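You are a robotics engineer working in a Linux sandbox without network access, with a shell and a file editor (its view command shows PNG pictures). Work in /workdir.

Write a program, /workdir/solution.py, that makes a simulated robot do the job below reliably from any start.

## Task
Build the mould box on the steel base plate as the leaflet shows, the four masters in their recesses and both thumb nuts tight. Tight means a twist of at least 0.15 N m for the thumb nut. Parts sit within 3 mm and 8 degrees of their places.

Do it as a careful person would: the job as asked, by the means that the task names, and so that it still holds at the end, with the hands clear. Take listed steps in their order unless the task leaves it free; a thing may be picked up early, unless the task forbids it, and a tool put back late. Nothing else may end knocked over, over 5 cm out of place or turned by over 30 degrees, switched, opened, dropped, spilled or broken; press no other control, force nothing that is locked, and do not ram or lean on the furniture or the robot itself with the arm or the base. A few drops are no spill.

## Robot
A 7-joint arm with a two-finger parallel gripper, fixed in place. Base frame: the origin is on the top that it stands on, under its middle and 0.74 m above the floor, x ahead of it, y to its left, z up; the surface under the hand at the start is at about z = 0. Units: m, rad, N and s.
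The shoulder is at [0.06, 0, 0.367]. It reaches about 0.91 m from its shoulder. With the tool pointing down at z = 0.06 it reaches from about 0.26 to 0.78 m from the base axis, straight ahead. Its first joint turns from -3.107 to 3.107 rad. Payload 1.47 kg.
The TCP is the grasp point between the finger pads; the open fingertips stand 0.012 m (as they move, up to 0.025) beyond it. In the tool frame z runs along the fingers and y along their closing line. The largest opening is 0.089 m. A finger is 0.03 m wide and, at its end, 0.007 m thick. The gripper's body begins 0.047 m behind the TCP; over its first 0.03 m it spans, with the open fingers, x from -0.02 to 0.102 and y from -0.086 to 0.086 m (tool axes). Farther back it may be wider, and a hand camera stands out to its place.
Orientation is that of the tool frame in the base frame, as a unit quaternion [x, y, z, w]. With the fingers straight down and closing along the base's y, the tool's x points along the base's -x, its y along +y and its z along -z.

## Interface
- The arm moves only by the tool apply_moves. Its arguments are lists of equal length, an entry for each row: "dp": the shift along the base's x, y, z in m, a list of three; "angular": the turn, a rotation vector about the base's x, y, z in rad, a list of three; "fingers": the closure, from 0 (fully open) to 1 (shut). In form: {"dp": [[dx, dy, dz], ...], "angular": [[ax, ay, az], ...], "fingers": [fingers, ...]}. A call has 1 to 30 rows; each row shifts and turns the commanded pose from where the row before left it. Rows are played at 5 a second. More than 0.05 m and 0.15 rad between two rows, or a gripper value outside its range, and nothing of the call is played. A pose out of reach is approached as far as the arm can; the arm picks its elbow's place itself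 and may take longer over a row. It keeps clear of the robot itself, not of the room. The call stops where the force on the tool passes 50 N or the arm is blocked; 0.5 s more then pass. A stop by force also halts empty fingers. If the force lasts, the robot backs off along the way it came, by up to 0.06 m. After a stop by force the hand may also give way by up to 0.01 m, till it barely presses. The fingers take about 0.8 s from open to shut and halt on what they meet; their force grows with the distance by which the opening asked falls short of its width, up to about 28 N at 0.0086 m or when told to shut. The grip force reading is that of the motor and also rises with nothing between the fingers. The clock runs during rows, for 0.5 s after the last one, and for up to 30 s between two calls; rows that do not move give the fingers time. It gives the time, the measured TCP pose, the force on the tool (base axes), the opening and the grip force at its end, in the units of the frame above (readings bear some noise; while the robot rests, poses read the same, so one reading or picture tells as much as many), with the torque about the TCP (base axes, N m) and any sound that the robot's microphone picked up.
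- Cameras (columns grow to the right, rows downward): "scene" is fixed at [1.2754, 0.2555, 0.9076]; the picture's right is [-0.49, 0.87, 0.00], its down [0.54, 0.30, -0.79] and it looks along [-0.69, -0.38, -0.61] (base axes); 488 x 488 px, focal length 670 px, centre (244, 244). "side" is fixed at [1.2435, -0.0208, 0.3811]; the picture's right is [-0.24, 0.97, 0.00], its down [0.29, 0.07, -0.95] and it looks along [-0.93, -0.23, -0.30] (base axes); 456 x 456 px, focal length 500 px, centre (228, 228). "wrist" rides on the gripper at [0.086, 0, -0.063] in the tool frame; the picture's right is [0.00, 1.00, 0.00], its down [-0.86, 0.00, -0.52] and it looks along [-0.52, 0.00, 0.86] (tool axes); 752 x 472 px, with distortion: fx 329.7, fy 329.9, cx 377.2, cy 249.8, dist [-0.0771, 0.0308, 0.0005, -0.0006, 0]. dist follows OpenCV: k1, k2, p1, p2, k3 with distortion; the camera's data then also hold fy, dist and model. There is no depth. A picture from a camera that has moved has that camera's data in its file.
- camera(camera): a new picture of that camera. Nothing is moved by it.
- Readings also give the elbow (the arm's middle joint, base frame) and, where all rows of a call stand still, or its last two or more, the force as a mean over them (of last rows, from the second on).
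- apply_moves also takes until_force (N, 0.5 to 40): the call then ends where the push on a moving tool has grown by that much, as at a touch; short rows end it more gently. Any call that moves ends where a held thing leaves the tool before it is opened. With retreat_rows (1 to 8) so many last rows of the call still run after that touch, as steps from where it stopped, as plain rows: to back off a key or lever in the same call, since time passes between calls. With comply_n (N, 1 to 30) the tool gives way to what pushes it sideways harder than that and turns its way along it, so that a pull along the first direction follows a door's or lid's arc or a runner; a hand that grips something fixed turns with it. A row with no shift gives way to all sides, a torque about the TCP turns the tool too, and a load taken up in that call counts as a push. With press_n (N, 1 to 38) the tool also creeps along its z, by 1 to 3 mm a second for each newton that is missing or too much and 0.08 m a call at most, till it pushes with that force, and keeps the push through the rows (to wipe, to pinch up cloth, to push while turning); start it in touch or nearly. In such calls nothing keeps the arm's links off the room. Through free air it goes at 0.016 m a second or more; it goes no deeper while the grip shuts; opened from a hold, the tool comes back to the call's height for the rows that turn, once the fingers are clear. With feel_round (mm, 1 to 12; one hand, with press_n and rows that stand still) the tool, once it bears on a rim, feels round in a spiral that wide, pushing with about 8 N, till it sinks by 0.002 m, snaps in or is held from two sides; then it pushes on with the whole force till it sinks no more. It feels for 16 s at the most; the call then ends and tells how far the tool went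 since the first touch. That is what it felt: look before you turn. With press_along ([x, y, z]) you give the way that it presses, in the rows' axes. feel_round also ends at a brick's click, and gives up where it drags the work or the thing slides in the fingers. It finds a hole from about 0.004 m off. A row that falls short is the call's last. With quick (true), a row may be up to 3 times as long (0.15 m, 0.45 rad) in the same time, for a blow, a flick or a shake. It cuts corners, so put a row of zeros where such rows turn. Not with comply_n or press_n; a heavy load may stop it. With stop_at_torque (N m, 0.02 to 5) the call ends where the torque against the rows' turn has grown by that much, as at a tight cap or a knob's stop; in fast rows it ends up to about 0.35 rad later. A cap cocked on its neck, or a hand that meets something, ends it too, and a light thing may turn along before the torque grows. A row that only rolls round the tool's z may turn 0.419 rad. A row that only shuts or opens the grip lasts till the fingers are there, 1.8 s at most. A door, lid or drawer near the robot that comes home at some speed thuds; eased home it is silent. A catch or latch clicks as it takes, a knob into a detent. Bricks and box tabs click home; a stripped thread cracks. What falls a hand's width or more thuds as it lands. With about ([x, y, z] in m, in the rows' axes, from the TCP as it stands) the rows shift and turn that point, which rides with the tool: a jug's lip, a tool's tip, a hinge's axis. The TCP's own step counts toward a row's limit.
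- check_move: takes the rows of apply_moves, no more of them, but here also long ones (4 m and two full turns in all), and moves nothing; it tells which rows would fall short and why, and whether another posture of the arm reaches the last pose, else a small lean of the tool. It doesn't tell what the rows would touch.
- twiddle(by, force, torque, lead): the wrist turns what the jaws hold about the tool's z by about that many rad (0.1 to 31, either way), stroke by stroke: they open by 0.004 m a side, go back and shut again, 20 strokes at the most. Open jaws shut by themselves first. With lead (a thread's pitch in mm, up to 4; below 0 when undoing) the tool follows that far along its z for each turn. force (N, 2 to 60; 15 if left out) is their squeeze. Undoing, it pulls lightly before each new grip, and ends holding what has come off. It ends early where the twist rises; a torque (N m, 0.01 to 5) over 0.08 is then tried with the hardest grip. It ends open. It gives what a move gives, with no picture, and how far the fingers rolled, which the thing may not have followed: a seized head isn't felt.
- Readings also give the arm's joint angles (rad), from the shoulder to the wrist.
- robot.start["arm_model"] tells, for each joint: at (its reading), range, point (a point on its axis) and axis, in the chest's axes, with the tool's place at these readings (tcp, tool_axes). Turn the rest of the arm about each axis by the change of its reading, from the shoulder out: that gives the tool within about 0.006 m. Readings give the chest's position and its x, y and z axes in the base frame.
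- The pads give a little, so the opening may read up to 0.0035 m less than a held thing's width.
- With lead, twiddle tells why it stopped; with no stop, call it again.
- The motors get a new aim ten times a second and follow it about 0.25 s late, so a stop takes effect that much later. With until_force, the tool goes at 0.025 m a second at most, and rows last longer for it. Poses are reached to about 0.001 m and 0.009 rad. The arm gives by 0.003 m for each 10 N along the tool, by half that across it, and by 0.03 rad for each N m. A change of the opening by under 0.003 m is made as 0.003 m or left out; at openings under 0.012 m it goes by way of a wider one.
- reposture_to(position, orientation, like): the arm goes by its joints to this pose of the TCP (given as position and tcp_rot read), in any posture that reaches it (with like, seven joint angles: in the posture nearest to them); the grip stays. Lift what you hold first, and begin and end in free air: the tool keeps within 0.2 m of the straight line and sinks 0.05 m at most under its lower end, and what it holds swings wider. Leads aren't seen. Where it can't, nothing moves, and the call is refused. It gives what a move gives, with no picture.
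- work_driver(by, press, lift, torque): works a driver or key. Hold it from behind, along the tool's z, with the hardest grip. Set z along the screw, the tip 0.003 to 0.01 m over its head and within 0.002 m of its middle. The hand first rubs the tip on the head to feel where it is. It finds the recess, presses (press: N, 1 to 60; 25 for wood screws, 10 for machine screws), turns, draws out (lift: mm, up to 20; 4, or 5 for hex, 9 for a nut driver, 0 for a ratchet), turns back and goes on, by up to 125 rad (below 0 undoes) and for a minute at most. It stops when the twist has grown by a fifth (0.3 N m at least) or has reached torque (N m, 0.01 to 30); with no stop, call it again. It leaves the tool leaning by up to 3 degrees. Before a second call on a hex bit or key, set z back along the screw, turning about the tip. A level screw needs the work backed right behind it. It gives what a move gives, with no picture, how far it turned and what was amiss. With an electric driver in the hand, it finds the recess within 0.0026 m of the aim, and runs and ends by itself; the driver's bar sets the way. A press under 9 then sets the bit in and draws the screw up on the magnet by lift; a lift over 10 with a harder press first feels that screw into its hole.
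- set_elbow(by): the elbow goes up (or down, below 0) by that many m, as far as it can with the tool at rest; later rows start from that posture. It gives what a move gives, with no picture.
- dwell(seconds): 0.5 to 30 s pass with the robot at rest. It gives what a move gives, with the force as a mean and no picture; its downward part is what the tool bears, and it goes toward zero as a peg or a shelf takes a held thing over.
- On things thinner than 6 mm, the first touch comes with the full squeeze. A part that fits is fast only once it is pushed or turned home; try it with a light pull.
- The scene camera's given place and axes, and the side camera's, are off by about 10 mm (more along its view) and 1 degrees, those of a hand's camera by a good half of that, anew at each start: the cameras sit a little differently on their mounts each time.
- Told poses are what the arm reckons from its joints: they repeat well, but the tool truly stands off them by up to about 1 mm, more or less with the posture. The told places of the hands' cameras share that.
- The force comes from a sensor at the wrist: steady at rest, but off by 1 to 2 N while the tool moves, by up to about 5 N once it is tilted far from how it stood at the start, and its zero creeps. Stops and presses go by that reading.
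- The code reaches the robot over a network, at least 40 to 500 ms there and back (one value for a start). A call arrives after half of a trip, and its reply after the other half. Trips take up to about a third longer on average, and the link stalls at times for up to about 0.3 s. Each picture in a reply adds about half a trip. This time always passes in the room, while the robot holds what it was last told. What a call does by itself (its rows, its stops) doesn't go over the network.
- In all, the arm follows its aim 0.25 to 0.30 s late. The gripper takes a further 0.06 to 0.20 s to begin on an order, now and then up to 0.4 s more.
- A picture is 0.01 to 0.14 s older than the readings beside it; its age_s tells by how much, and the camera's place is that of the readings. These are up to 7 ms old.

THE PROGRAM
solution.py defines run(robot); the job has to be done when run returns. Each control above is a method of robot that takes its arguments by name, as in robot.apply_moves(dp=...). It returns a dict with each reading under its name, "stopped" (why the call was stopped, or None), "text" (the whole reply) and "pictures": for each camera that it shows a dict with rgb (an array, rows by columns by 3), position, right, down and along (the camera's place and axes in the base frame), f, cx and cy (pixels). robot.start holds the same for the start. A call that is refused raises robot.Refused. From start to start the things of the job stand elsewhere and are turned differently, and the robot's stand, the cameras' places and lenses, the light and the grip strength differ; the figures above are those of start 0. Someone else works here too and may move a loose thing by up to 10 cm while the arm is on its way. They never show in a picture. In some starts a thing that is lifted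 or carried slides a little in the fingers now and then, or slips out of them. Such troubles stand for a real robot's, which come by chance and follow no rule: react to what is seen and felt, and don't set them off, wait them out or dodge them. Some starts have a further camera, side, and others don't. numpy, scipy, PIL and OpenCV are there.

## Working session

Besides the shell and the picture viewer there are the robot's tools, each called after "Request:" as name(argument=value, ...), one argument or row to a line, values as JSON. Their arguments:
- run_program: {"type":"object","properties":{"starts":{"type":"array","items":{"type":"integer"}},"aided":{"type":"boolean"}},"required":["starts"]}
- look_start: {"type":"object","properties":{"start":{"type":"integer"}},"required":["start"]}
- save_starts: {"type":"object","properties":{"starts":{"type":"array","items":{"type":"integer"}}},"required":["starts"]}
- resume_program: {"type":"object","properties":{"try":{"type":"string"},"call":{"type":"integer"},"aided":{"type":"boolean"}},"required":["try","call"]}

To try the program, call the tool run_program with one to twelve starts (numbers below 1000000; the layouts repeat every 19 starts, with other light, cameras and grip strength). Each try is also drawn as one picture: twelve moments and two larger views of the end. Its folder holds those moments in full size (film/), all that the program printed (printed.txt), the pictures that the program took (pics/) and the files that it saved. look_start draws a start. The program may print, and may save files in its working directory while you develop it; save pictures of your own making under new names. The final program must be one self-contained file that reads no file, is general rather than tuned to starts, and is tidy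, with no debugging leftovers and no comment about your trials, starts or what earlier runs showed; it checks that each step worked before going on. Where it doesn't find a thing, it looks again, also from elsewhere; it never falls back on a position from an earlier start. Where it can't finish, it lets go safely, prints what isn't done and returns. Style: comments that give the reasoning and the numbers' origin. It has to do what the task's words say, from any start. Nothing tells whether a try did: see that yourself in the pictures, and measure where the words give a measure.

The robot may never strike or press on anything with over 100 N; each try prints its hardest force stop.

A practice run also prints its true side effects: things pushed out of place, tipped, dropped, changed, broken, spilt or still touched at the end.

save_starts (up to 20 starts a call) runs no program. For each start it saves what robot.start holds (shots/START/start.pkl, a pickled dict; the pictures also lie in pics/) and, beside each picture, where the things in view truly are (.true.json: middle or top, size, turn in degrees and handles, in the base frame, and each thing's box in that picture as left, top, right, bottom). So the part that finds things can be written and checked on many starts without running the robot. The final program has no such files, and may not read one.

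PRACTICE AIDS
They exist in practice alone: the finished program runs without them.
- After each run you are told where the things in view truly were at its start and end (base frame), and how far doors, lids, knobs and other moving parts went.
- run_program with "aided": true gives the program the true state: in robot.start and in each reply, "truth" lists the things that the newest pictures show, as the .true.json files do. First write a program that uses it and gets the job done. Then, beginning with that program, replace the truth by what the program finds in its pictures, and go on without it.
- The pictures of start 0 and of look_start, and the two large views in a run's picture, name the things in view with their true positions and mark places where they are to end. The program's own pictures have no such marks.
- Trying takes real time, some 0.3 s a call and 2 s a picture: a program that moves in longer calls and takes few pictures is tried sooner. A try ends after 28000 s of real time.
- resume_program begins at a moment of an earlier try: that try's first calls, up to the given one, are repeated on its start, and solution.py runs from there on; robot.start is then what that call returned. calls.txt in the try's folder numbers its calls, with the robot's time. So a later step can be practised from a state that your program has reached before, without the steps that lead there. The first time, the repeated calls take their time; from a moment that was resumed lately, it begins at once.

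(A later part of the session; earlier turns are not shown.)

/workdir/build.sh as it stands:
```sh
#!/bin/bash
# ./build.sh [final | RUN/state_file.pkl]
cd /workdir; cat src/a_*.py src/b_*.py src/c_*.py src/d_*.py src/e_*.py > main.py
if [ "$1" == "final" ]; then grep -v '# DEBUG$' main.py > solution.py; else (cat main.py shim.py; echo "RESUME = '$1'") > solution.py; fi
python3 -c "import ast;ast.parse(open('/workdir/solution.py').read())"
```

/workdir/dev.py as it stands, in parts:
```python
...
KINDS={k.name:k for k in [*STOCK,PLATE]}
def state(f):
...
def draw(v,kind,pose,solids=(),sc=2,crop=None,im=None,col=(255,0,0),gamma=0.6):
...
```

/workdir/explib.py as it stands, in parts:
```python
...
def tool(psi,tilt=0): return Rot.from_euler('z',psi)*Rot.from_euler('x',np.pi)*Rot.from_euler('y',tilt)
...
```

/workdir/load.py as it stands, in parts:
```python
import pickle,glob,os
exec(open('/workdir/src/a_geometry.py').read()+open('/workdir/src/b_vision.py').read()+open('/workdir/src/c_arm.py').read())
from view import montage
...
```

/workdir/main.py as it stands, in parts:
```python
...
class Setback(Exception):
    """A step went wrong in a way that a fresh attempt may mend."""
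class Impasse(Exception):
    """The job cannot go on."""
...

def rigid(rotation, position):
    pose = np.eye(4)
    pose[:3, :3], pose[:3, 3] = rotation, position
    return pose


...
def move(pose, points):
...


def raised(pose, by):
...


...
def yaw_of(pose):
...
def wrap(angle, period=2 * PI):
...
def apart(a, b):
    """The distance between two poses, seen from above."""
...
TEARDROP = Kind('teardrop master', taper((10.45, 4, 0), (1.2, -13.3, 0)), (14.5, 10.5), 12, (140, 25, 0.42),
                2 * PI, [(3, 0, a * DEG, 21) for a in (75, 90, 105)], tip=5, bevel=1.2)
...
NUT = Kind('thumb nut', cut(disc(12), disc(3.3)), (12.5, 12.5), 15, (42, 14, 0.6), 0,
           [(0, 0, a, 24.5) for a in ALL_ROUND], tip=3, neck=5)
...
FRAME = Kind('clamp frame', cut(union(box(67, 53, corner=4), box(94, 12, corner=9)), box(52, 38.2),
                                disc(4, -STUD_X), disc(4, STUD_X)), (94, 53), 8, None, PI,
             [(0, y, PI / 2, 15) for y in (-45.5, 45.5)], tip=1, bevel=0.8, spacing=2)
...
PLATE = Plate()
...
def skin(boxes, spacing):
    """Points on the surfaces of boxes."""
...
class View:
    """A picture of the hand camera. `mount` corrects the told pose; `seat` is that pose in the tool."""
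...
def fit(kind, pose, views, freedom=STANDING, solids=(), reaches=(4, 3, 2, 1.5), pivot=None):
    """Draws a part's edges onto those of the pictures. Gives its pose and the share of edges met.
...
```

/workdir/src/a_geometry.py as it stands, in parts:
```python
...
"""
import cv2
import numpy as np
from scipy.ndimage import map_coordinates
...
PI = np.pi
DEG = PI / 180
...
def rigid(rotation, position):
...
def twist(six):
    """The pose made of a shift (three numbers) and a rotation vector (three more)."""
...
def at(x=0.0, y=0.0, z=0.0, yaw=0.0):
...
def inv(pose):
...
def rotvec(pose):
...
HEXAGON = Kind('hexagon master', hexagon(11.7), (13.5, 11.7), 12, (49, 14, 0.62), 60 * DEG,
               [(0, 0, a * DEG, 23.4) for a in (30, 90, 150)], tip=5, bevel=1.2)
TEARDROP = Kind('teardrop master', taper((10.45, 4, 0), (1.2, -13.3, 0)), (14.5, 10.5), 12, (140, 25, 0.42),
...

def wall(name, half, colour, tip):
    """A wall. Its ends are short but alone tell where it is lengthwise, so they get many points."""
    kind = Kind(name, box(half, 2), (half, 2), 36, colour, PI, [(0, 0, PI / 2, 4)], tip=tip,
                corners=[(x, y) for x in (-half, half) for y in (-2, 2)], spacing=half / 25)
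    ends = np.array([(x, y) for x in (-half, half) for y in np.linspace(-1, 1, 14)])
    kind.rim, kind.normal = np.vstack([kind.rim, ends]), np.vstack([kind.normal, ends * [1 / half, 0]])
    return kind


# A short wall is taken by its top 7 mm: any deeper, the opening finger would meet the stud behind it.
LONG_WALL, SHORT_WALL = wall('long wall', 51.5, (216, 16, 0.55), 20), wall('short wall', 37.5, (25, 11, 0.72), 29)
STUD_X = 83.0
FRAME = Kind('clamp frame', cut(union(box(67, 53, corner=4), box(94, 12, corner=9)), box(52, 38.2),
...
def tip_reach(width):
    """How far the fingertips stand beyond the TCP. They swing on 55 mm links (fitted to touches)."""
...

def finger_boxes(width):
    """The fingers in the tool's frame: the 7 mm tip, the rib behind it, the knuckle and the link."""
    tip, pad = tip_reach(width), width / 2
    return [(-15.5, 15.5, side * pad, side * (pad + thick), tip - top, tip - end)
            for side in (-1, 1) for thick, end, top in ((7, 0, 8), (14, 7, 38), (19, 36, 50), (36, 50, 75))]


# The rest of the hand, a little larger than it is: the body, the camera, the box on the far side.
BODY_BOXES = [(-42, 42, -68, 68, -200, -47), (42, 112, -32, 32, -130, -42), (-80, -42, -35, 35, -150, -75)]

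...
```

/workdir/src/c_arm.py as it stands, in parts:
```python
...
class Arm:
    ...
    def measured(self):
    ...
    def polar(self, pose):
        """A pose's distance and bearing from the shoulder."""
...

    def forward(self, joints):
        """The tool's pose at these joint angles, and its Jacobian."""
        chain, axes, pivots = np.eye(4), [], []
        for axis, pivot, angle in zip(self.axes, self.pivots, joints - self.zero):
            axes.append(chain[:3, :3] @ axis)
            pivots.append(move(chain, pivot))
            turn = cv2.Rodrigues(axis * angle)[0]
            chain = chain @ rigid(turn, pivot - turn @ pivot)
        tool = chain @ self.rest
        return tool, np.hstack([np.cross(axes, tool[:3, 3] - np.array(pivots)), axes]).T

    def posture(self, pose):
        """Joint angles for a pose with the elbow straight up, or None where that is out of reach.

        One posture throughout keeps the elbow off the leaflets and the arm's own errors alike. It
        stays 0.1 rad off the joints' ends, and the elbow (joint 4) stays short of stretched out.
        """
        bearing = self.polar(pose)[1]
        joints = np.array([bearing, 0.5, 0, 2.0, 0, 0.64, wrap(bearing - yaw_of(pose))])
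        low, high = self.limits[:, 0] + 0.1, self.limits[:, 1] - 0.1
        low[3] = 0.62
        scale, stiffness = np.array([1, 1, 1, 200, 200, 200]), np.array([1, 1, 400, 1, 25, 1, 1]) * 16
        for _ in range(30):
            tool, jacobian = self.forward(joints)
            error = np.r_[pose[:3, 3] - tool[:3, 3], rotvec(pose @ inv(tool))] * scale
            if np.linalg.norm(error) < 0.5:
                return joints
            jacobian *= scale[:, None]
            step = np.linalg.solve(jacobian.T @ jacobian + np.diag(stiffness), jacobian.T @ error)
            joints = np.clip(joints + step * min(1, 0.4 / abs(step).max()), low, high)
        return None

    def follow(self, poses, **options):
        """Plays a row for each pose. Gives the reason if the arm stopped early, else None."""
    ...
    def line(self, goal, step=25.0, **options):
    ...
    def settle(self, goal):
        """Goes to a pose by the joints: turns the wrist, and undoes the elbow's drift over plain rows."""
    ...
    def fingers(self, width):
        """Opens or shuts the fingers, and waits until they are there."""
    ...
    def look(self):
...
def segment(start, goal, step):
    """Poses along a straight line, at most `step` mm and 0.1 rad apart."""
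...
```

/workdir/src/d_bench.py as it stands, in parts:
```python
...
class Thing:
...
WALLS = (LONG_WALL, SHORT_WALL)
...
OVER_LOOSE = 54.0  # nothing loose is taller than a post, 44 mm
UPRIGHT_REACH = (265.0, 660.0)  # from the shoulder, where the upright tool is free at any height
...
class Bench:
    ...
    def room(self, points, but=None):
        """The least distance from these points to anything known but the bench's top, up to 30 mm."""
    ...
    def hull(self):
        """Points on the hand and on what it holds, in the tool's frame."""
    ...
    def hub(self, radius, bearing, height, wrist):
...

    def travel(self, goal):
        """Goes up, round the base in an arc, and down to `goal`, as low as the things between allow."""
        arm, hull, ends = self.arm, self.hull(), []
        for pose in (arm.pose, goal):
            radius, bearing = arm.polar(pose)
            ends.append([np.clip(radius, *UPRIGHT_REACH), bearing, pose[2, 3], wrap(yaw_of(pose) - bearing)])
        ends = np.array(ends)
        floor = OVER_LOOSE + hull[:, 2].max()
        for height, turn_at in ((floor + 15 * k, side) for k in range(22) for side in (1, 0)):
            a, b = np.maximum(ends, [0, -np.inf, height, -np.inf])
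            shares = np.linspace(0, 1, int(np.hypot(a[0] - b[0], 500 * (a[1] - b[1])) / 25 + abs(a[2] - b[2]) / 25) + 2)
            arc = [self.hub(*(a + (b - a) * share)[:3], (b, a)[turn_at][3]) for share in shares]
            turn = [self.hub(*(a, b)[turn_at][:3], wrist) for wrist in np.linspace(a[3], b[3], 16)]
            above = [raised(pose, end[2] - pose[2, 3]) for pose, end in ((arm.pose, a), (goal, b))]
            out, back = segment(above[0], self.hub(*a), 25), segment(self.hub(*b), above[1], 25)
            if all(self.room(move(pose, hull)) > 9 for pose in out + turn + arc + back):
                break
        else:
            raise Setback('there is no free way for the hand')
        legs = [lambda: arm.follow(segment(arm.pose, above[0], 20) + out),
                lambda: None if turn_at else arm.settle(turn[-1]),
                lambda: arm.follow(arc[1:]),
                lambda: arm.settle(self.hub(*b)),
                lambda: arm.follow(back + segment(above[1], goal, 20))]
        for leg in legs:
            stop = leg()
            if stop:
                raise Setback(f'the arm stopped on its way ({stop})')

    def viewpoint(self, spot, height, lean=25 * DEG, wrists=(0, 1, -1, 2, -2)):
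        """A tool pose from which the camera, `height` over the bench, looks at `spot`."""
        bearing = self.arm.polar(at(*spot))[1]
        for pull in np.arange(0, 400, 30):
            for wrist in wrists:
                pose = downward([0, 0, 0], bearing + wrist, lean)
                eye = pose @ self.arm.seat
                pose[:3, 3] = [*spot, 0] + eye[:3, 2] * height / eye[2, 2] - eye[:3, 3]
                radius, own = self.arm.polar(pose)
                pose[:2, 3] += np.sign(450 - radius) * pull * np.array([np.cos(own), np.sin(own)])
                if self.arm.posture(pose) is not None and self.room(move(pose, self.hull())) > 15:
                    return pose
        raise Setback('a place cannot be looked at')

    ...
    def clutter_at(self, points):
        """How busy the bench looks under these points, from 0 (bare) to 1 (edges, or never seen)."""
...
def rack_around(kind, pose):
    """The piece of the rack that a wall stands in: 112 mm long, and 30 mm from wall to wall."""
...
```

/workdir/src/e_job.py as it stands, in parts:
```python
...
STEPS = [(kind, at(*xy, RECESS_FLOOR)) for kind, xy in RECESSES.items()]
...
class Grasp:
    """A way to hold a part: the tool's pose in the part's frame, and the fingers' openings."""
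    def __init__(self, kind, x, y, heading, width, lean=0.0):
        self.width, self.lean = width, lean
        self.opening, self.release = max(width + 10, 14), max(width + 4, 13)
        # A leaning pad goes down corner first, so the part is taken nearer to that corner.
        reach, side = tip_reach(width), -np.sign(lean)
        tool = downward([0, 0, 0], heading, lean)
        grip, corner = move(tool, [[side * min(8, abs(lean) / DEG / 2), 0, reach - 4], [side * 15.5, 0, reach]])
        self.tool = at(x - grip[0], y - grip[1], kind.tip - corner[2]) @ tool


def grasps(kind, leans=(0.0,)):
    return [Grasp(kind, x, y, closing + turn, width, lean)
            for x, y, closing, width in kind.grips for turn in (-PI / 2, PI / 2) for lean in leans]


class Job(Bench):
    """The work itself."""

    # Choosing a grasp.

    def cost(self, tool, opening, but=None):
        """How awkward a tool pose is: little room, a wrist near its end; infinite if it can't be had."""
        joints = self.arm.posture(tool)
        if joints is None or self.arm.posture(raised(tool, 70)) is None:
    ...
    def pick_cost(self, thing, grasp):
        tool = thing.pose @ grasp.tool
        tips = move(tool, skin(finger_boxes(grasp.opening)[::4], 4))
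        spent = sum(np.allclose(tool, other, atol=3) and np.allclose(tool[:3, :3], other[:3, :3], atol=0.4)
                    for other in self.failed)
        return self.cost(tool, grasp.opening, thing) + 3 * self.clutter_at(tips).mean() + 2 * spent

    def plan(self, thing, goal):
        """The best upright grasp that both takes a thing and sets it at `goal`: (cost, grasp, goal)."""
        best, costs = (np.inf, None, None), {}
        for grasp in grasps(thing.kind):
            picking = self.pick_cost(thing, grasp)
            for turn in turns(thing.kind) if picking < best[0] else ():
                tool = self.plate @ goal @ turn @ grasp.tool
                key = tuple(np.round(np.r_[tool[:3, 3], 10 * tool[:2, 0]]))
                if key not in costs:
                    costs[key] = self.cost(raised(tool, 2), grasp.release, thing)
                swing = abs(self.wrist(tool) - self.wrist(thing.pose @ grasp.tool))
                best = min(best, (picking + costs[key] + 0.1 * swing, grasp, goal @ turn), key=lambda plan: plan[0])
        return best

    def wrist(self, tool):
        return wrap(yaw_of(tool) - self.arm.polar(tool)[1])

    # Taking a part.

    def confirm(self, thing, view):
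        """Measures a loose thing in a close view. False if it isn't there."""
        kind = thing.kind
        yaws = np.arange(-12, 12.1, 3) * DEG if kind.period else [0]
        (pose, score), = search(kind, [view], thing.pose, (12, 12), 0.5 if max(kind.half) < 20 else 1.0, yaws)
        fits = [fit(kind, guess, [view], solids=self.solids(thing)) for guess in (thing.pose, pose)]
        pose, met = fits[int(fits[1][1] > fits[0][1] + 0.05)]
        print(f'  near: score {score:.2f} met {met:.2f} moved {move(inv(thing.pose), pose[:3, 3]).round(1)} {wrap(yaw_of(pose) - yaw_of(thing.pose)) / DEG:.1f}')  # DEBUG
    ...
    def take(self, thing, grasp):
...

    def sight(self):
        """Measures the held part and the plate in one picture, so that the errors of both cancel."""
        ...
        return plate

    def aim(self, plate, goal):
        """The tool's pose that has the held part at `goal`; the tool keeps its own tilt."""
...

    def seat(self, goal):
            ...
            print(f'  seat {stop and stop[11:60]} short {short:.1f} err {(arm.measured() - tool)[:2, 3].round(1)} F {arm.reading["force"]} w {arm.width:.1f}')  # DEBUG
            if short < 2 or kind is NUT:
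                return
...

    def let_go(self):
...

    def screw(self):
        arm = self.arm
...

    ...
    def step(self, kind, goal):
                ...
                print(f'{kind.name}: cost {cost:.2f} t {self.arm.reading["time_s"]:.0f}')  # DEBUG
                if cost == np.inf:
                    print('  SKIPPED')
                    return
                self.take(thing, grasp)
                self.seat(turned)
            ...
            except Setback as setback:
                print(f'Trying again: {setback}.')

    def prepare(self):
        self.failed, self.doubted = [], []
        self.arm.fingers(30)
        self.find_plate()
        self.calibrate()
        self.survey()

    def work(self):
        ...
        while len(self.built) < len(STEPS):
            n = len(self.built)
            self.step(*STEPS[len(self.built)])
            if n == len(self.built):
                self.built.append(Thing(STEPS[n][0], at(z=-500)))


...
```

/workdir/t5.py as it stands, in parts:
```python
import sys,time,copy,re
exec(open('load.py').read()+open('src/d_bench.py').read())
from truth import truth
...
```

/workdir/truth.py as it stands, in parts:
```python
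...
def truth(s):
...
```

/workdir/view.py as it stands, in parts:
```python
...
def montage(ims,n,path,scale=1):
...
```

```bash
cd /workdir && python3 - <<'E'
s=open('src/a_geometry.py').read()
old=s[s.index("def finger_boxes"):s.index("# The rest of the hand")]
s=s.replace(old,'''def finger_boxes(width):
    """The fingers in the tool's frame: the 7 mm blade, the narrow rib behind it, the knuckle, the link."""
    tip, pad = tip_reach(width), width / 2
    return [(-half, half, side * pad, side * (pad + thick), tip - top, tip - end)
            for half, thick, end, top in ((15.5, 7, 0, 38), (7, 13.5, 7.3, 38), (15.5, 19, 36, 50), (15.5, 36, 50, 75))
            for side in (-1, 1)]


''')
s=s.replace('''def wall(name, half, colour, tip):''','''def wall(name, half, colour, offsets):''').replace("PI, [(0, 0, PI / 2, 4)], tip=tip,","PI, [(x, 0, PI / 2, 4) for x in offsets], tip=20,")
old=s[s.index("# A short wall is taken"):s.index("STUD_X = 83.0")]
s=s.replace(old,'''# A short wall is taken off its middle, so that the opening finger's rib passes beside the stud.
LONG_WALL = wall('long wall', 51.5, (216, 16, 0.55), [0])
SHORT_WALL = wall('short wall', 37.5, (25, 11, 0.72), [-11.5, 11.5])
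''')
s=s.replace("tip=5, bevel=1.2","tip=3.8, bevel=1.2")
open('src/a_geometry.py','w').write(s)
s=open('src/e_job.py').read()
s=s.replace("finger_boxes(grasp.opening)[::4]","finger_boxes(grasp.opening)[:4]")
open('src/e_job.py','w').write(s)
E
./build.sh; cat > t9.py <<'E'
exec(open('dev.py').read())
def pictures2(run):
    start,log=pickle.load(open(f'{run}/log.pkl','rb'))
    files=sorted(glob.glob(f'{run}/pics/*_wrist.png')); out=[];w=start['gripper_width']*1000;k=0
    if '000_' in files[0]: files=files[1:]
    for i,(name,kw,r) in enumerate(log):
        if isinstance(r,dict):
            if 'gripper_width' in r: w=r['gripper_width']*1000
            if r.get('pictures'):
                p=dict(r['pictures']['wrist']); p['rgb']=cv2.imread(files[k])[...,::-1].copy(); p['w']=w; p['call']=i; k+=1; out.append(p)
    return out
j=state('runs/007_start3/state_08_call257.pkl')
V=[View(p,j.arm.mount,j.arm.seat,p['w']) for p in pictures2('runs/007_start3')]
print(len(V)); ims=[]
for v in V[1:2]+V[4:8]:
    hold=rigid(np.diag([1,-1,-1.]),[0,0,53.3]); pv=v.tool@at(z=20)
    def show(f): 
        h=inv(v.tool)@f[0]; return f'{f[1]:.2f} {h[:3,3].round(1)} {(rotvec(h@inv(hold))/DEG).round(1)}'
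    firm=fit(SHORT_WALL,v.tool@hold,[v],(1.5,.4,.4,.004,.01,.03),pivot=pv)
    fs=[fit(SHORT_WALL,v.tool@twist([0,0,dz,0,0,0])@hold,[v],(3,.4,3,.004,.1,.03),pivot=pv,reaches=(6,4,3,2,1.5)) for dz in (0,3,6)]
    print(show(firm),'|',*[show(f)+' |' for f in fs])
    ims.append(draw(v,SHORT_WALL,max(fs,key=lambda f:f[1])[0],sc=3)[550:1400,950:1300])
montage(ims,5,'pics/a.png')
E
python3 t9.py
```

```text
8
0.02 [ 0.  -0.2 53.4] [0.  0.1 1. ] | 0.03 [-0.8 -0.3 54.3] [ 0.  -1.   1.1] | 0.04 [ 3.8 -0.1 54.4] [0.  3.4 1. ] | 0.04 [ 1.3 -0.2 58.8] [-0.   0.8  0.9] |
0.12 [ 0.2 -0.2 53.3] [ 0.  -0.2 -0.6] | 0.12 [ 1.  -0.1 51.4] [ 0.  -0.5 -0.5] | 0.11 [-0.6 -0.3 58. ] [-0.  -0.7 -0.8] | 0.12 [ 2.  -0.3 56. ] [-0.   0.7 -0.5] |
0.70 [ 1.1 -0.1 53.3] [ 0.  -0.   0.5] | 0.70 [ 1.2 -0.1 53.3] [ 0.  -0.   0.5] | 0.86 [-0.2 -0.3 57.3] [0.1 1.  0.7] | 0.84 [-1.2 -0.4 58.4] [ 0.  -0.9  0.6] |
0.65 [ 1.1 -0.1 53.4] [ 0.2 -0.   0.3] | 0.65 [ 1.1 -0.1 53.4] [ 0.2 -0.   0.2] | 0.81 [-0.2 -0.4 57.3] [0.2 0.9 0.5] | 0.76 [-1.2 -0.5 58.4] [ 0.2 -0.9  0.5] |
0.75 [ 1.2 -0.  53.3] [-0.1 -0.1  0.8] | 0.73 [ 1.1 -0.  53.4] [-0.1 -0.1  0.8] | 0.84 [-0.2 -0.2 57.3] [-0.1  0.9  0.8] | 0.78 [-1.1 -0.3 58.3] [-0.1 -0.9  0.8] |
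```

View /workdir/pics/a.png

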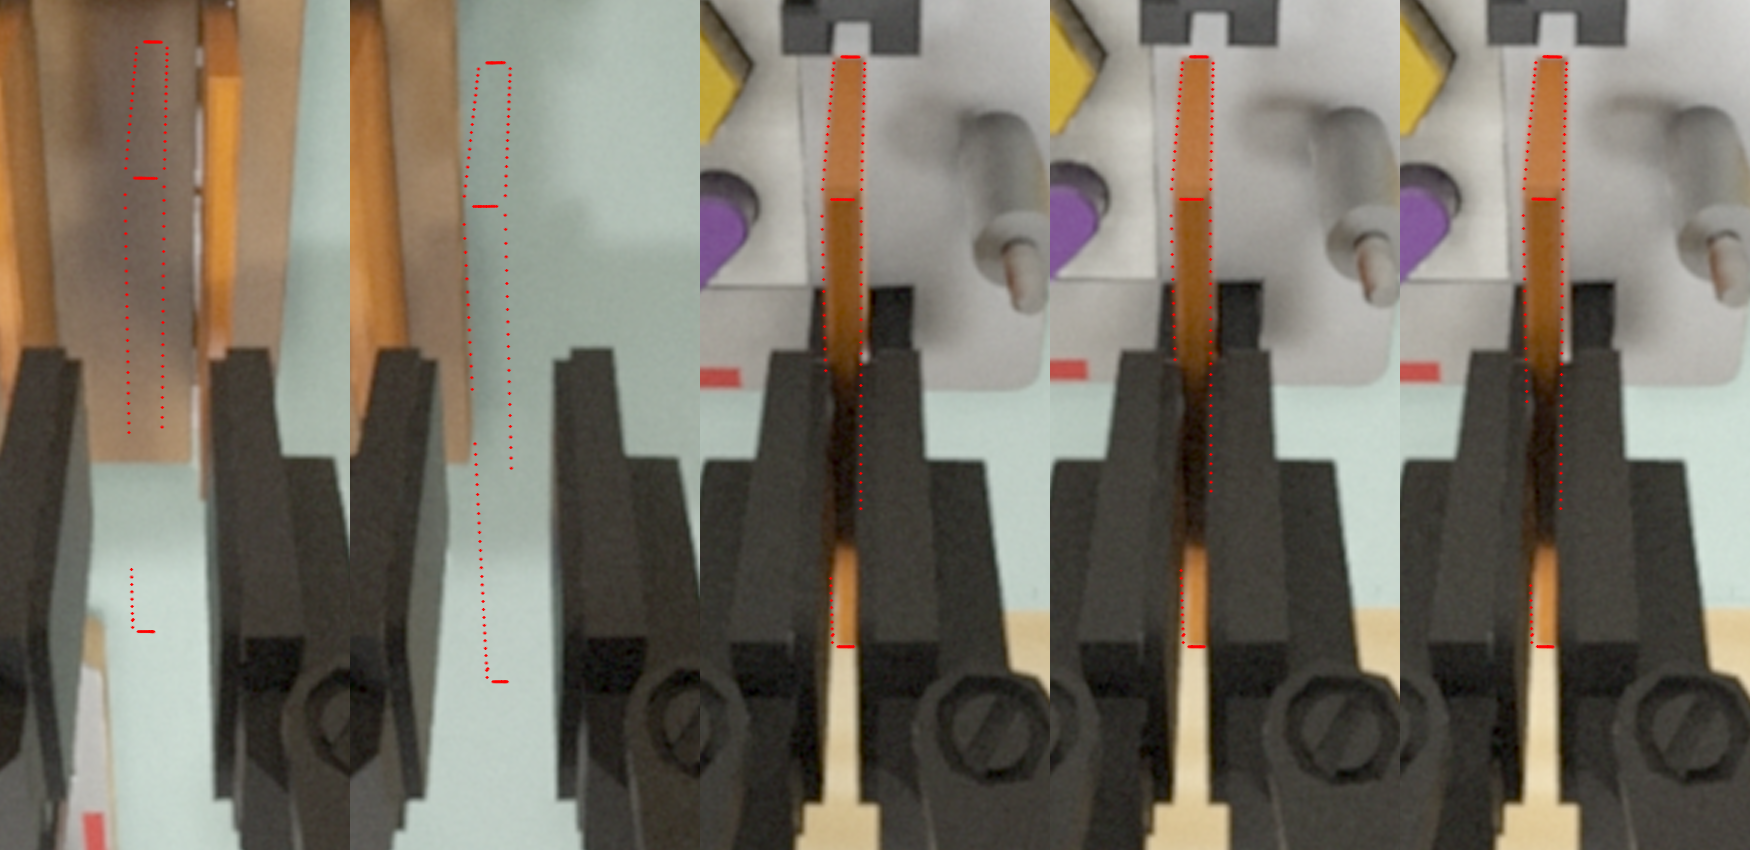

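```bash
cd /workdir && python3 - <<'E'
s=open('src/d_bench.py').read()
old=s[s.index("    def travel(self, goal):"):s.index("    def viewpoint(")]
s=s.replace(old,'''    def travel(self, goal):
        """Goes up, across and down to `goal`, as low as the things between allow."""
        arm = self.arm
        near = apart(arm.pose, goal) < 200 and np.linalg.norm(rotvec(goal @ inv(arm.pose))) < 0.3
        for leg in (self.hop if near else self.swing)(goal, self.hull()):
            stop = leg()
            if stop:
                raise Setback(f'the arm stopped on its way ({stop})')
        if np.linalg.norm((arm.measured() - goal)[:3, 3]) > 4:
            arm.pose = arm.measured()
            raise Setback('the arm fell short of a pose')

    def passable(self, poses, hull):
        """Whether the hand keeps 9 mm from what is known, and clears beads and the like, 25 mm high."""
        return all(points[:, 2].min() > 30 and self.room(points) > 9 for points in (move(pose, hull) for pose in poses))

    def hop(self, goal, hull):
        """The legs of a short way, straight across."""
        arm = self.arm
        for height in max(arm.pose[2, 3], goal[2, 3]) + np.arange(0, 300, 10):
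            a, b = (raised(pose, height - pose[2, 3]) for pose in (arm.pose, goal))
            if self.passable(segment(a, b, 10), hull):
                return [lambda: arm.follow(segment(arm.pose, a, 15) + segment(a, b, 20) + segment(b, goal, 15))]
        raise Setback('there is no free way for the hand')

    def swing(self, goal, hull):
        """The legs of a long way: upright, in an arc round the base, the wrist turning at one end."""
        arm, ends = self.arm, []
        for pose in (arm.pose, goal):
            radius, bearing = arm.polar(pose)
            ends.append([np.clip(radius, *UPRIGHT_REACH), bearing, pose[2, 3], arm.wrist(pose)])
        floor = OVER_LOOSE + hull[:, 2].max()
        for height, turn_at in ((floor + 15 * k, side) for k in range(22) for side in (1, 0)):
            a, b = np.maximum(ends, [0, -np.inf, height, -np.inf])
            shares = np.linspace(0, 1, int(np.hypot(a[0] - b[0], 500 * (a[1] - b[1])) / 25 + abs(a[2] - b[2]) / 25) + 2)
            arc = [self.hub(*(a + (b - a) * share)[:3], (b, a)[turn_at][3]) for share in shares]
            turn = [self.hub(*(a, b)[turn_at][:3], wrist) for wrist in np.linspace(a[3], b[3], 16)]
            above = [raised(pose, end[2] - pose[2, 3]) for pose, end in ((arm.pose, a), (goal, b))]
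            out, back = segment(above[0], self.hub(*a), 25), segment(self.hub(*b), above[1], 25)
            if self.passable(out + turn + arc + back, hull):
                return [lambda: arm.follow(segment(arm.pose, above[0], 20) + out),
                        lambda: None if turn_at else arm.settle(turn[-1]),
                        lambda: arm.follow(arc[1:]),
                        lambda: arm.settle(self.hub(*b)),
                        lambda: arm.follow(back + segment(above[1], goal, 20))]
        raise Setback('there is no free way for the hand')

''')
open('src/d_bench.py','w').write(s)

s=open('src/c_arm.py').read()
s=s.replace('''    def forward(self, joints):''','''    def wrist(self, pose):
        """How far the camera is turned from facing away from the base; the last joint ends near half a turn."""
        return wrap(yaw_of(pose) - self.polar(pose)[1])

    def forward(self, joints):''').replace("wrap(bearing - yaw_of(pose))])","-self.wrist(pose)])")
open('src/c_arm.py','w').write(s)

s=open('src/e_job.py').read()
s=s.replace('''    def wrist(self, tool):
        return wrap(yaw_of(tool) - self.arm.polar(tool)[1])

''','').replace("self.wrist(","self.arm.wrist(")
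s=s.replace('''def grasps(kind, leans=(0.0,)):
    return [Grasp(kind, x, y, closing + turn, width, lean)
            for x, y, closing, width in kind.grips for turn in (-PI / 2, PI / 2) for lean in leans]
''','''def grasps(kind, lean=0.0, grips=None):
    return [Grasp(kind, x, y, closing + turn, width, lean)
            for x, y, closing, width in grips or kind.grips for turn in (-PI / 2, PI / 2)]


# Good enough to fetch the frame by: anywhere on a long bar, or across an ear.
FRAME_ENDS = [(x, y, PI / 2, 15) for x in (-28, 0, 28) for y in (-45.5, 45.5)] + [(x, 0, 0, 42) for x in (-73, 73)]
''')
s=s.replace('''    # Taking a part.
''','''    def awkward_grasp(self, thing):
        """The least leaning grasp that takes a thing which can't go straight to its place."""
        for lean in np.array([0, 10, -10, 20, -20, 30, -28, 38, 45, 52]) * DEG:
            options = grasps(thing.kind, lean, FRAME_ENDS if thing.kind is FRAME else None)
            costs = [self.pick_cost(thing, grasp) for grasp in options]
            if min(costs) < 5:
                return options[np.argmin(costs)]
        raise Setback(f'the {thing.kind.name} cannot be reached')

    def free_spot(self, thing, grasp, goal):
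        """The nearest bare place to put a thing, from where it can be taken upright to `goal`."""
        kind, (x, y) = thing.kind, np.array(thing.kind.half) + 6
        footprint = skin([(-x, x, -y, y, 2, kind.height)], 5)
        spots = [rigid(thing.pose[:3, :3], move(self.plate, [x, y, 0]))
                 for x in range(-260, 261, 15) for y in range(-270, 121, 15)]
        spots = [spot for spot in spots if 300 < self.arm.polar(spot)[0] < 650]
        for bare in (0.06, 0.15, 0.3):
            for spot in sorted(spots, key=lambda spot: apart(spot, thing.pose)):
                points = move(spot, footprint)
                if (self.clutter_at(points).mean() < bare and self.room(points, thing) > 12
                        and self.cost(spot @ grasp.tool, grasp.opening, thing) < 2):
                    was, thing.pose = thing.pose, spot
                    cost, thing.pose = self.plan(thing, goal)[0], was
                    if cost < np.inf:
                        return spot
        raise Setback(f'there is no room to put the {kind.name} down')

    # Taking a part.
''')
old=s[s.index("    def sight(self):"):s.index("    def aim(self")]
s=s.replace(old,'''    def gauge(self, view):
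        """Measures how the held part sits in the fingers; it may have slid since it was taken."""
        kind, solids, pivot = self.load.kind, self.solids(), view.tool @ at(z=20)
        guess = view.tool @ self.load.pose
        held, met = fit(kind, guess, [view], (1, 0.4, 0.5, 0.004, 0.006, 0.03), solids, pivot=pivot)
        firm = met  # DEBUG
        met += 0.07
        for slides in (SMALL_SLIDES, LARGE_SLIDES):
            for slide in slides if slides is SMALL_SLIDES or met < 0.62 else ():
                pose, share = fit(kind, pivot @ twist(slide) @ inv(pivot) @ guess, [view],
                                  (2, 0.4, 2, 0.004, 0.04, 0.03), solids, (5, 3, 2, 1.5), pivot)
                if share > met:
                    held, met = pose, share
        d = inv(view.tool) @ held @ inv(self.load.pose)  # DEBUG
        print(f'  held {firm:.2f} {met:.2f} {(inv(view.tool) @ held - self.load.pose)[:3, 3].round(1)} {(rotvec(d) / DEG).round(1)}', end='')  # DEBUG
        self.load.pose = inv(view.tool) @ held

    def sight(self):
        """Measures the held part and the plate in one picture, so that the errors of both cancel."""
        view = self.arm.look()
        self.gauge(view)
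        solids = [(self.load.kind, view.tool @ self.load.pose)] + [(thing.kind, thing.pose) for thing in self.built]
        plate, shown = fit(PLATE, self.plate, [view], (1, 1, 0.7, 1e-4, 1e-4, 0.005), solids)
        print(f' plate {shown:.2f} {(plate - self.plate)[:3, 3].round(1)} {wrap(yaw_of(plate) - yaw_of(self.plate)) / DEG:.1f}')  # DEBUG
        return plate

''')
s=s.replace('''class Job(Bench):''','''# Guesses at how a part may have slid between the pads: shifts and turns in the tool's frame.
SMALL_SLIDES = [(0, 0, z, 0, 0, 0) for z in (0, 2.5, 5)]
LARGE_SLIDES = [(x, 0, z, 0, turn * DEG, 0) for x in (-4, 0, 4) for z in (-3, 1, 5, 9) for turn in (-7, 0, 7)]


class Job(Bench):''')
s=s.replace("if short < 2 or kind is NUT:","if short < max(1.7, min(depth / 2, 5)) or kind is NUT:")
s=s.replace('''    def screw(self):''','''    def fetch(self, thing, goal):
        """Moves a thing from where it can't be taken upright to where it can."""
        grasp = self.awkward_grasp(thing)
        spot = self.free_spot(thing, grasp, goal)
        print(f'  fetch lean {grasp.lean / DEG:.0f} from {thing.pose[:2, 3].round()} to {spot[:2, 3].round()}')  # DEBUG
        self.take(thing, grasp)
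        self.put_down(spot)

    def put_down(self, spot):
        arm, kind, tool = self.arm, self.load.kind, spot @ inv(self.load.pose)
        self.travel(raised(tool, 32))
        arm.line(raised(tool, 12), 5, until_force=5) or arm.line(raised(tool, -4), 1.5, until_force=5)
        self.loose.append(Thing(kind, spot))
        self.let_go()

    def screw(self):''')
s=s.replace('''                if cost == np.inf:
                    print('  SKIPPED')
                    return
''','''                if not plans:
                    continue
                if cost > 8:
                    self.fetch(thing, goal)
                    continue
''')
s=s.replace('''                print(f'Trying again: {setback}.')
''','''                print(f'Trying again: {setback}.')
                if self.load:
                    print('  width', self.arm.width)
                    if self.arm.width > 2:
                        raise Impasse('stuck with a load')
                    self.load = None
                    self.arm.fingers(30)
''')
s=s.replace('''            n = len(self.built)
            self.step(*STEPS[len(self.built)])
            if n == len(self.built):
                self.built.append(Thing(STEPS[n][0], at(z=-500)))
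''','''            self.step(*STEPS[len(self.built)])
''')
s=s.replace('''                    self.arm.fingers(30)

''','''                    self.arm.fingers(30)
        raise Impasse(f'the {kind.name} could not be placed')

''')
open('src/e_job.py','w').write(s)
E
./build.sh 006_start3/state_08_call257.pkl
cat > t10.py <<'E'
exec(open('dev.py').read())
from truth import truth
for st in range(19):
    s=pickle.load(open(f'shots/{st}/start.pkl','rb')); T=truth(st)
    class R: start=s
    j=Job(R); j.failed=[]; j.clutter=np.zeros((270,420))
    pl=[t for t in T if 'plate' in t['name']]
    if not pl and st: print(st,'no plate'); continue
    j.plate=at(pl[0]['centre'][0]*1000,pl[0]['centre'][1]*1000,0,pl[0]['yaw']*DEG) if pl else at(423.9,-324.5,0,PI)
    for t in T:
        if t['name'] in KINDS:
            k=KINDS[t['name']]; p=at(t['centre'][0]*1000,t['centre'][1]*1000,6*(k in WALLS),(t['yaw']-90*(k is TEARDROP))*DEG)
            j.loose.append(Thing(k,p)); j.rack+=rack_around(k,p)
    out=[]
    for kind,goal in STEPS:
        plans=[(*j.plan(th,goal),th) for th in j.loose if th.kind is kind]
        if not plans: out.append(f'no {kind.name}'); continue
        c,g,tu,th=min(plans,key=lambda p:p[0])
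        if c>3.5:
            o=f'{kind.name} c {c:.1f} r {j.arm.polar(th.pose)[0]:.0f}'
            if c>8:
                t0=time.time()
                try:
                    g=j.awkward_grasp(th); o+=f' lean {g.lean/DEG:.0f}'; sp=j.free_spot(th,g,goal); o+=f' by {apart(sp,th.pose):.0f} ({time.time()-t0:.0f}s)'
                except Setback as e: o+=str(e)
            out.append(o)
        j.loose.remove(th); j.built.append(Thing(kind,j.plate@goal))
    print(st,round(j.arm.polar(j.plate)[0]),out)
E
python3 t10.py
```

```text
Still running in the background as job /tmp/bash_jobs.1000/29bd3dbcc47f (pid 2118).
```

Request:
resume_program(
  try="006_start3",
  call=257,
  aided=true,
)

```text
start 3: the program ran to its end; ended at 502 s after 0 calls; force stops 0; side effects: none; picture: runs/009_start3/film.png
truly, at the start (base frame, m): ring master middle [0.652, -0.205, 0.006], turned -44.0 degrees; hexagon master middle [0.439, -0.28, 0.006], turned 177.0 degrees; teardrop master middle [0.728, -0.172, 0.006], turned 129.0 degrees; heart master middle [0.578, -0.252, 0.006], turned 163.0 degrees; corner post middle [0.583, 0.059, 0.022], turned -167.0 degrees; corner post middle [0.518, -0.264, 0.022], turned -109.0 degrees; corner post middle [0.695, -0.096, 0.022], turned 105.0 degrees; corner post middle [0.634, -0.019, 0.022], turned -65.0 degrees; long wall middle [0.701, -0.276, 0.024], turned -45.0 degrees; long wall middle [0.722, -0.255, 0.024], turned -45.0 degrees; short wall middle [0.658, -0.319, 0.024], turned -45.0 degrees; short wall middle [0.68, -0.298, 0.024], turned -45.0 degrees; clamp frame middle [0.459, 0.054, 0.004], turned 47.0 degrees; thumb nut middle [0.234, 0.016, 0.008], turned -46.0 degrees; thumb nut middle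 [0.304, -0.012, 0.008], turned -93.0 degrees; moulding base plate middle [0.566, -0.107, 0.033], turned -45.0 degrees
truly, at the end (base frame, m): ring master middle [0.561, -0.078, 0.019], turned 31.0 degrees; hexagon master middle [0.594, -0.112, 0.019], turned -165.0 degrees; teardrop master middle [0.537, -0.102, 0.019], turned 45.0 degrees; heart master middle [0.57, -0.136, 0.019], turned -44.0 degrees; corner post middle [0.576, -0.177, 0.03], turned -135.0 degrees; corner post middle [0.637, -0.117, 0.03], turned -45.0 degrees; corner post middle [0.496, -0.097, 0.03], turned 135.0 degrees; corner post middle [0.556, -0.036, 0.03], turned 45.0 degrees; long wall middle [0.701, -0.276, 0.024], turned -45.0 degrees; long wall middle [0.722, -0.255, 0.024], turned -45.0 degrees; short wall middle [0.658, -0.319, 0.024], turned -45.0 degrees; short wall middle [0.68, -0.298, 0.024], turned -45.0 degrees; clamp frame middle [0.459, 0.054, 0.004], turned 47.0 degrees; thumb nut middle [0.234, 0.016, 0.008], turned -46.0 degrees; thumb nut middle [0.304, -0.012, 0.008], turned -93.0 degrees; moulding base plate middle [0.566, -0.107, 0.033], turned -45.0 degrees
short wall: cost inf t 501
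Trying again: there is no room to put the short wall down.
short wall: cost inf t 501
Trying again: there is no room to put the short wall down.
short wall: cost inf t 501
Trying again: there is no room to put the short wall down.
short wall: cost inf t 501
Trying again: there is no room to put the short wall down.
short wall: cost inf t 501
Trying again: there is no room to put the short wall down.
short wall: cost inf t 501
Trying again: there is no room to put the short wall down.
the short wall could not be placed
real 230 cpu 230
```

```bash
cd /workdir && kill -- -$(cat /tmp/bash_jobs.1000/29bd3dbcc47f/pid); python3 - <<'E'
s=open('src/a_geometry.py').read()
s=s.replace("[-11.5, 11.5]","[-14, 14]")
open('src/a_geometry.py','w').write(s)
s=open('src/e_job.py').read()
s=s.replace("max(width + 4, 13)","max(width + 4, 12.5)")
old=s[s.index("        for bare in (0.06"):s.index("        raise Setback(f'there is no room to put")]
s=s.replace(old,'''        # 10 cm of way weigh as much as one edge across the spot.
        spots.sort(key=lambda spot: apart(spot, thing.pose) / 1000 + self.clutter_at(move(spot, footprint)).mean())
        free = (spot for spot in spots if self.room(move(spot, footprint), thing) > 12
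                and self.cost(spot @ grasp.tool, grasp.opening, thing) < 2)
        for spot in islice(free, 25):
            was, thing.pose = thing.pose, spot
            cost, thing.pose = self.plan(thing, goal)[0], was
            if cost < AWKWARD:
                return spot
''')
s=s.replace("if cost > 8:","if cost > AWKWARD:").replace("class Job(Bench):","AWKWARD = 9.0  # the cost of a plan with under a millimetre of room, or with grasps that have failed\n\n\nclass Job(Bench):").replace("\n\n\nAWKWARD","\nAWKWARD")
open('src/e_job.py','w').write(s)
s=open('src/a_geometry.py').read()
s=s.replace("import cv2\n","from itertools import islice\n\nimport cv2\n")
open('src/a_geometry.py','w').write(s)
E
./build.sh 006_start3/state_08_call257.pkl; timeout 500 python3 -u t10.py
```

```text
0 488 ['corner post c inf r 188 lean -20 by 116 (0s)']
1 no plate
2 417 ['corner post c inf r 196 lean -20 by 109 (0s)']
3 517 ['thumb nut c inf r 175 lean -20 by 127 (1s)']
4 516 []
5 515 ['teardrop master c inf r 249 lean -20 by 61 (0s)', 'thumb nut c inf r 822 lean 38 by 182 (2s)']
6 497 []
7 515 ['corner post c inf r 432 lean 38 by 36 (0s)', 'clamp frame c inf r 673 lean 0 by 78 (0s)', 'thumb nut c inf r 771 lean 20 by 126 (1s)']
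8 no plate
9 471 []
10 no plate
11 no plate
12 526 []
13 456 ['heart master c 4.0 r 370', 'short wall c 6.4 r 241']
14 526 ['ring master c inf r 719 lean 10 by 70 (1s)', 'corner post c inf r 224 lean 10 by 81 (0s)', 'clamp frame c 3.5 r 686', 'thumb nut c inf r 722 lean 10 by 76 (1s)']
15 497 ['thumb nut c 5.2 r 675', 'thumb nut c inf r 740 lean 10 by 93 (1s)']
16 no plate
17 no plate
18 488 []
```

Request:
resume_program(
  try="006_start3",
  call=257,
  aided=true,
)

```text
start 3: the program ran to its end; ended at 876 s after 180 calls; force stops 0; side effects: none; picture: runs/010_start3/film.png
truly, at the start (base frame, m): ring master middle [0.652, -0.205, 0.006], turned -44.0 degrees; hexagon master middle [0.439, -0.28, 0.006], turned 177.0 degrees; teardrop master middle [0.728, -0.172, 0.006], turned 129.0 degrees; heart master middle [0.578, -0.252, 0.006], turned 163.0 degrees; corner post middle [0.583, 0.059, 0.022], turned -167.0 degrees; corner post middle [0.518, -0.264, 0.022], turned -109.0 degrees; corner post middle [0.695, -0.096, 0.022], turned 105.0 degrees; corner post middle [0.634, -0.019, 0.022], turned -65.0 degrees; long wall middle [0.701, -0.276, 0.024], turned -45.0 degrees; long wall middle [0.722, -0.255, 0.024], turned -45.0 degrees; short wall middle [0.658, -0.319, 0.024], turned -45.0 degrees; short wall middle [0.68, -0.298, 0.024], turned -45.0 degrees; clamp frame middle [0.459, 0.054, 0.004], turned 47.0 degrees; thumb nut middle [0.234, 0.016, 0.008], turned -46.0 degrees; thumb nut middle [0.304, -0.012, 0.008], turned -93.0 degrees; moulding base plate middle [0.566, -0.107, 0.033], turned -45.0 degrees
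truly, at the end (base frame, m): ring master middle [0.561, -0.078, 0.019], turned 31.0 degrees; hexagon master middle [0.594, -0.112, 0.019], turned -165.0 degrees; teardrop master middle [0.537, -0.102, 0.019], turned 45.0 degrees; heart master middle [0.57, -0.136, 0.019], turned -44.0 degrees; corner post middle [0.576, -0.177, 0.03], turned -135.0 degrees; corner post middle [0.637, -0.117, 0.03], turned -45.0 degrees; corner post middle [0.495, -0.097, 0.03], turned 135.0 degrees; corner post middle [0.556, -0.036, 0.03], turned 45.0 degrees; long wall middle [0.701, -0.277, 0.024], turned -45.0 degrees; long wall middle [0.722, -0.255, 0.024], turned -45.0 degrees; short wall middle [0.658, -0.201, 0.002], turned 33.0 degrees; short wall middle [0.526, -0.066, 0.034], turned 45.0 degrees; clamp frame middle [0.459, 0.054, 0.004], turned 47.0 degrees; thumb nut middle [0.234, 0.016, 0.008], turned -46.0 degrees; thumb nut middle [0.304, -0.012, 0.008], turned -93.0 degrees; white bead middle [0.355, 0.13, 0.006], turned -152.0 degrees
short wall: cost 4.62 t 501
  near: score 0.89 met 0.75 moved [ 0.3  0.5 -0. ] 0.3
  grip 4.0 of 4 stop None err [-0.6  0.5  0.1] F [-0.2, -0.5, 0.8]
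  held 0.71 0.78 [0.5 0.1 1. ] [-0.1  0.7  0. ] plate 0.83 [0.1 0.2 0.6] -0.1
  seat row 29: the force on the tool changed by as much  short -1.5 err [0.1 0. ] F [-0.2, -0.4, 0.9] w 4.0
  sits 0.78 [ 0.47  0.35 -0.84] [-0.1 -0.3 -0.1]
short wall: cost 4.63 t 536
  near: score 0.49 met 0.66 moved [ 0.5 -0.1 -0. ] 0.3
  grip 4.0 of 4 stop None err [0.6 0.5 0.1] F [-0.1, -0.3, 0.9]
Trying again: the arm stopped on its way (stopped in row 5: the held thing left the tool; the commanded pose is now the measured one).
  width 0.0
short wall 0.65/0.44@712,-283 0.55/0.32@791,-114
short wall: cost inf t 616
short wall 0.65/0.45@712,-283 0.53/0.31@792,-115
short wall: cost inf t 681
short wall 0.65/0.45@712,-283 0.53/0.31@793,-114
short wall: cost inf t 746
short wall 0.65/0.45@712,-283 0.55/0.34@795,-118
short wall: cost inf t 811
short wall 0.64/0.46@712,-283 0.55/0.34@790,-113
short wall: cost inf t 875
the short wall could not be placed
real 367 cpu 35
```

```bash
cd /workdir && python3 - <<'E'
exec(open('dev.py').read())
s,l=pickle.load(open('runs/010_start3/log.pkl','rb'))
for i,(n,kw,r) in list(enumerate(l))[26:36]:
    if n!='camera': print(i,n,len(kw.get('dp',[])),r['time_s'],r['position'],r['gripper_width'],r['grasp_force'],r['stopped'],[k for k in r if 'sound' in k or 'hear' in k],r['text'][-120:].replace('\n','|') if r['stopped'] else '')
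print(l[33][2].keys())
for n,kw,r in l:
    if n=='camera':
        for t in r.get('truth',[]):
            if 'short' in t['name'] and t['centre'][2]<0.01: x=t
print(x)
F=sorted(glob.glob('runs/010_start3/pics/*wrist.png'))
ims=[cv2.imread(f)[:,:,::-1] for f in F[4:8]]
montage(ims,2,'pics/a.png',1)
E
```

```text
26 apply_moves 4 555.0 [0.6672, -0.3294, 0.0708] 0.004 20.2 None [] 
27 apply_moves 5 557.0 [0.6399, -0.3139, 0.1281] 0.004 20.1 None [] 
28 apply_moves 7 558.9 [0.6289, -0.1905, 0.1284] 0.0 18.8 stopped in row 5: the held thing left the tool; the commanded pose is now the measured one [] , 1.0, 0.0], [0.0, 0.0, 1.0]]|stopped in row 5: the held thing left the tool; the commanded pose is now the measured one
29 apply_moves 3 560.7 [0.629, -0.1901, 0.1283] 0.0301 0.1 None [] 
30 apply_moves 2 562.1 [0.629, -0.19, 0.1283] 0.0301 0.0 None [] 
31 apply_moves 7 564.4 [0.6782, -0.2315, 0.2167] 0.0301 0.0 None [] 
32 reposture_to 0 565.8 [0.6782, -0.2319, 0.2167] 0.0301 0.0 None [] 
33 apply_moves 6 567.9 [0.7251, -0.249, 0.2168] 0.0301 0.0 None [] 
35 apply_moves 6 570.5 [0.6777, -0.2314, 0.2168] 0.0301 0.1 None [] 
dict_keys(['stopped', 'text', 'time_s', 'position', 'tcp_rot', 'force', 'wrist_torque', 'gripper_width', 'grasp_force', 'joint angles', 'elbow', "joints allow a turn about the tool's z of", 'chest position', 'chest axes', 'truth', 'pictures'])
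{'name': 'short wall', 'centre': [0.658, -0.201, 0.002], 'size': [0.075, 0.004, 0.036], 'yaw': 33.0, 'tilt': 90, 'foot_top_z': [0.0, 0.004]}
```

View /workdir/pics/a.png

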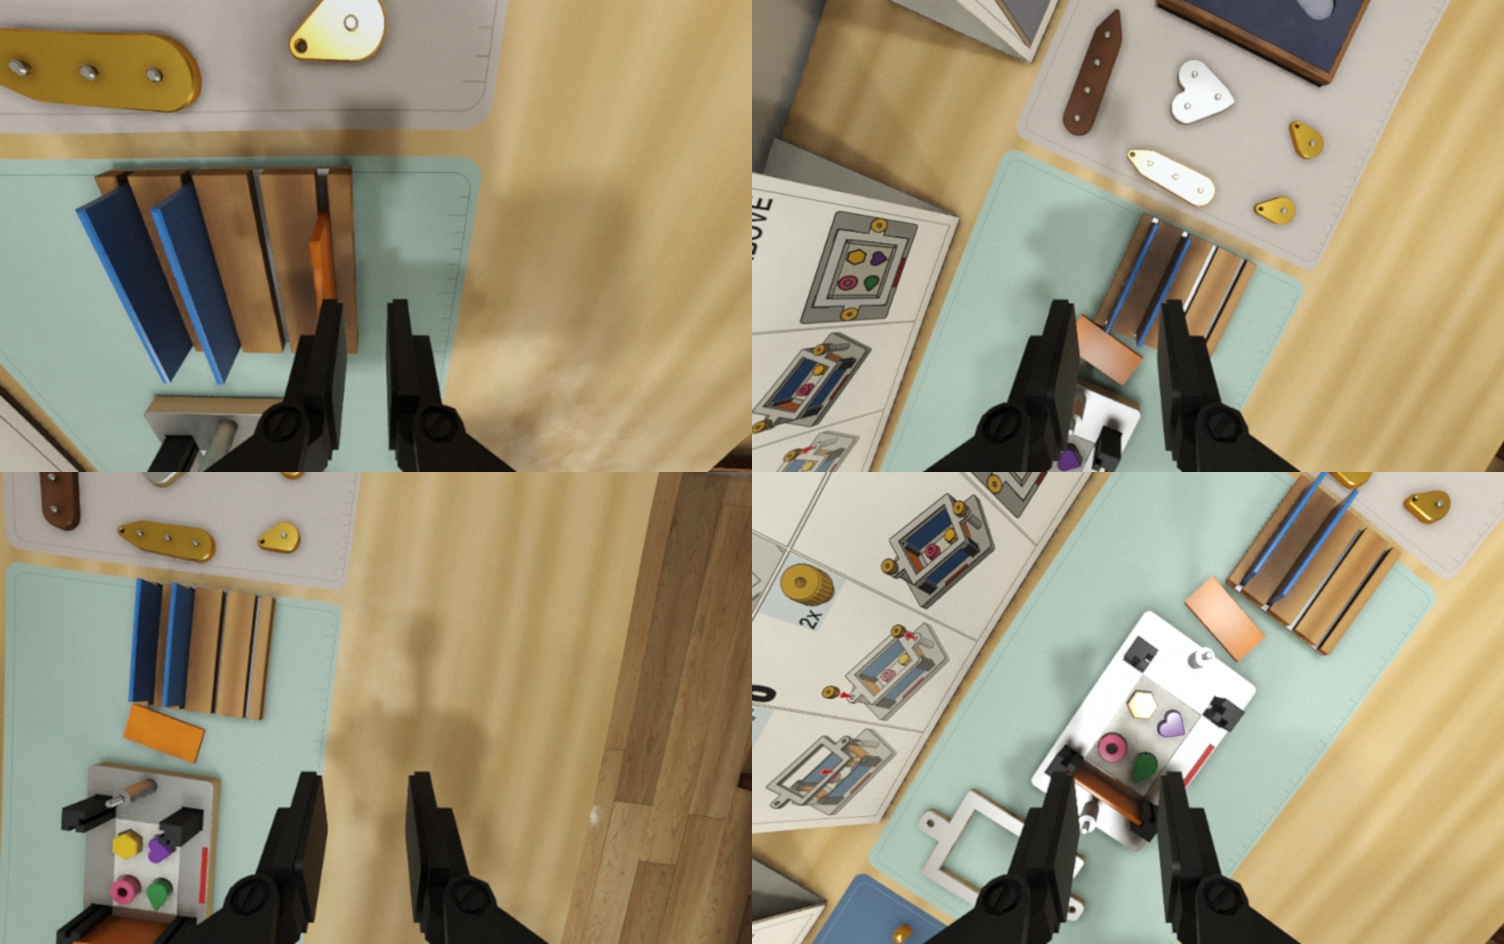

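```bash
cd /workdir && python3 - <<'E'
s=open('src/d_bench.py').read()
s=s.replace("""            shares = np.linspace(0, 1, int(np.hypot(a[0] - b[0], 500 * (a[1] - b[1])) / 25 + abs(a[2] - b[2]) / 25) + 2)
""","""            length = np.hypot(a[0] - b[0], 500 * (a[1] - b[1])) + abs(a[2] - b[2])
            shares = (1 - np.cos(np.linspace(0, PI, int(length / (14 if self.load else 20)) + 3))) / 2
""")
open('src/d_bench.py','w').write(s)
s=open('src/e_job.py').read()
s=s.replace("""                if not plans:
                    continue
""","""                if not plans:
                    break
""")
open('src/e_job.py','w').write(s)
E
./build.sh 006_start3/state_08_call257.pkl
```

```text
(no output)
```

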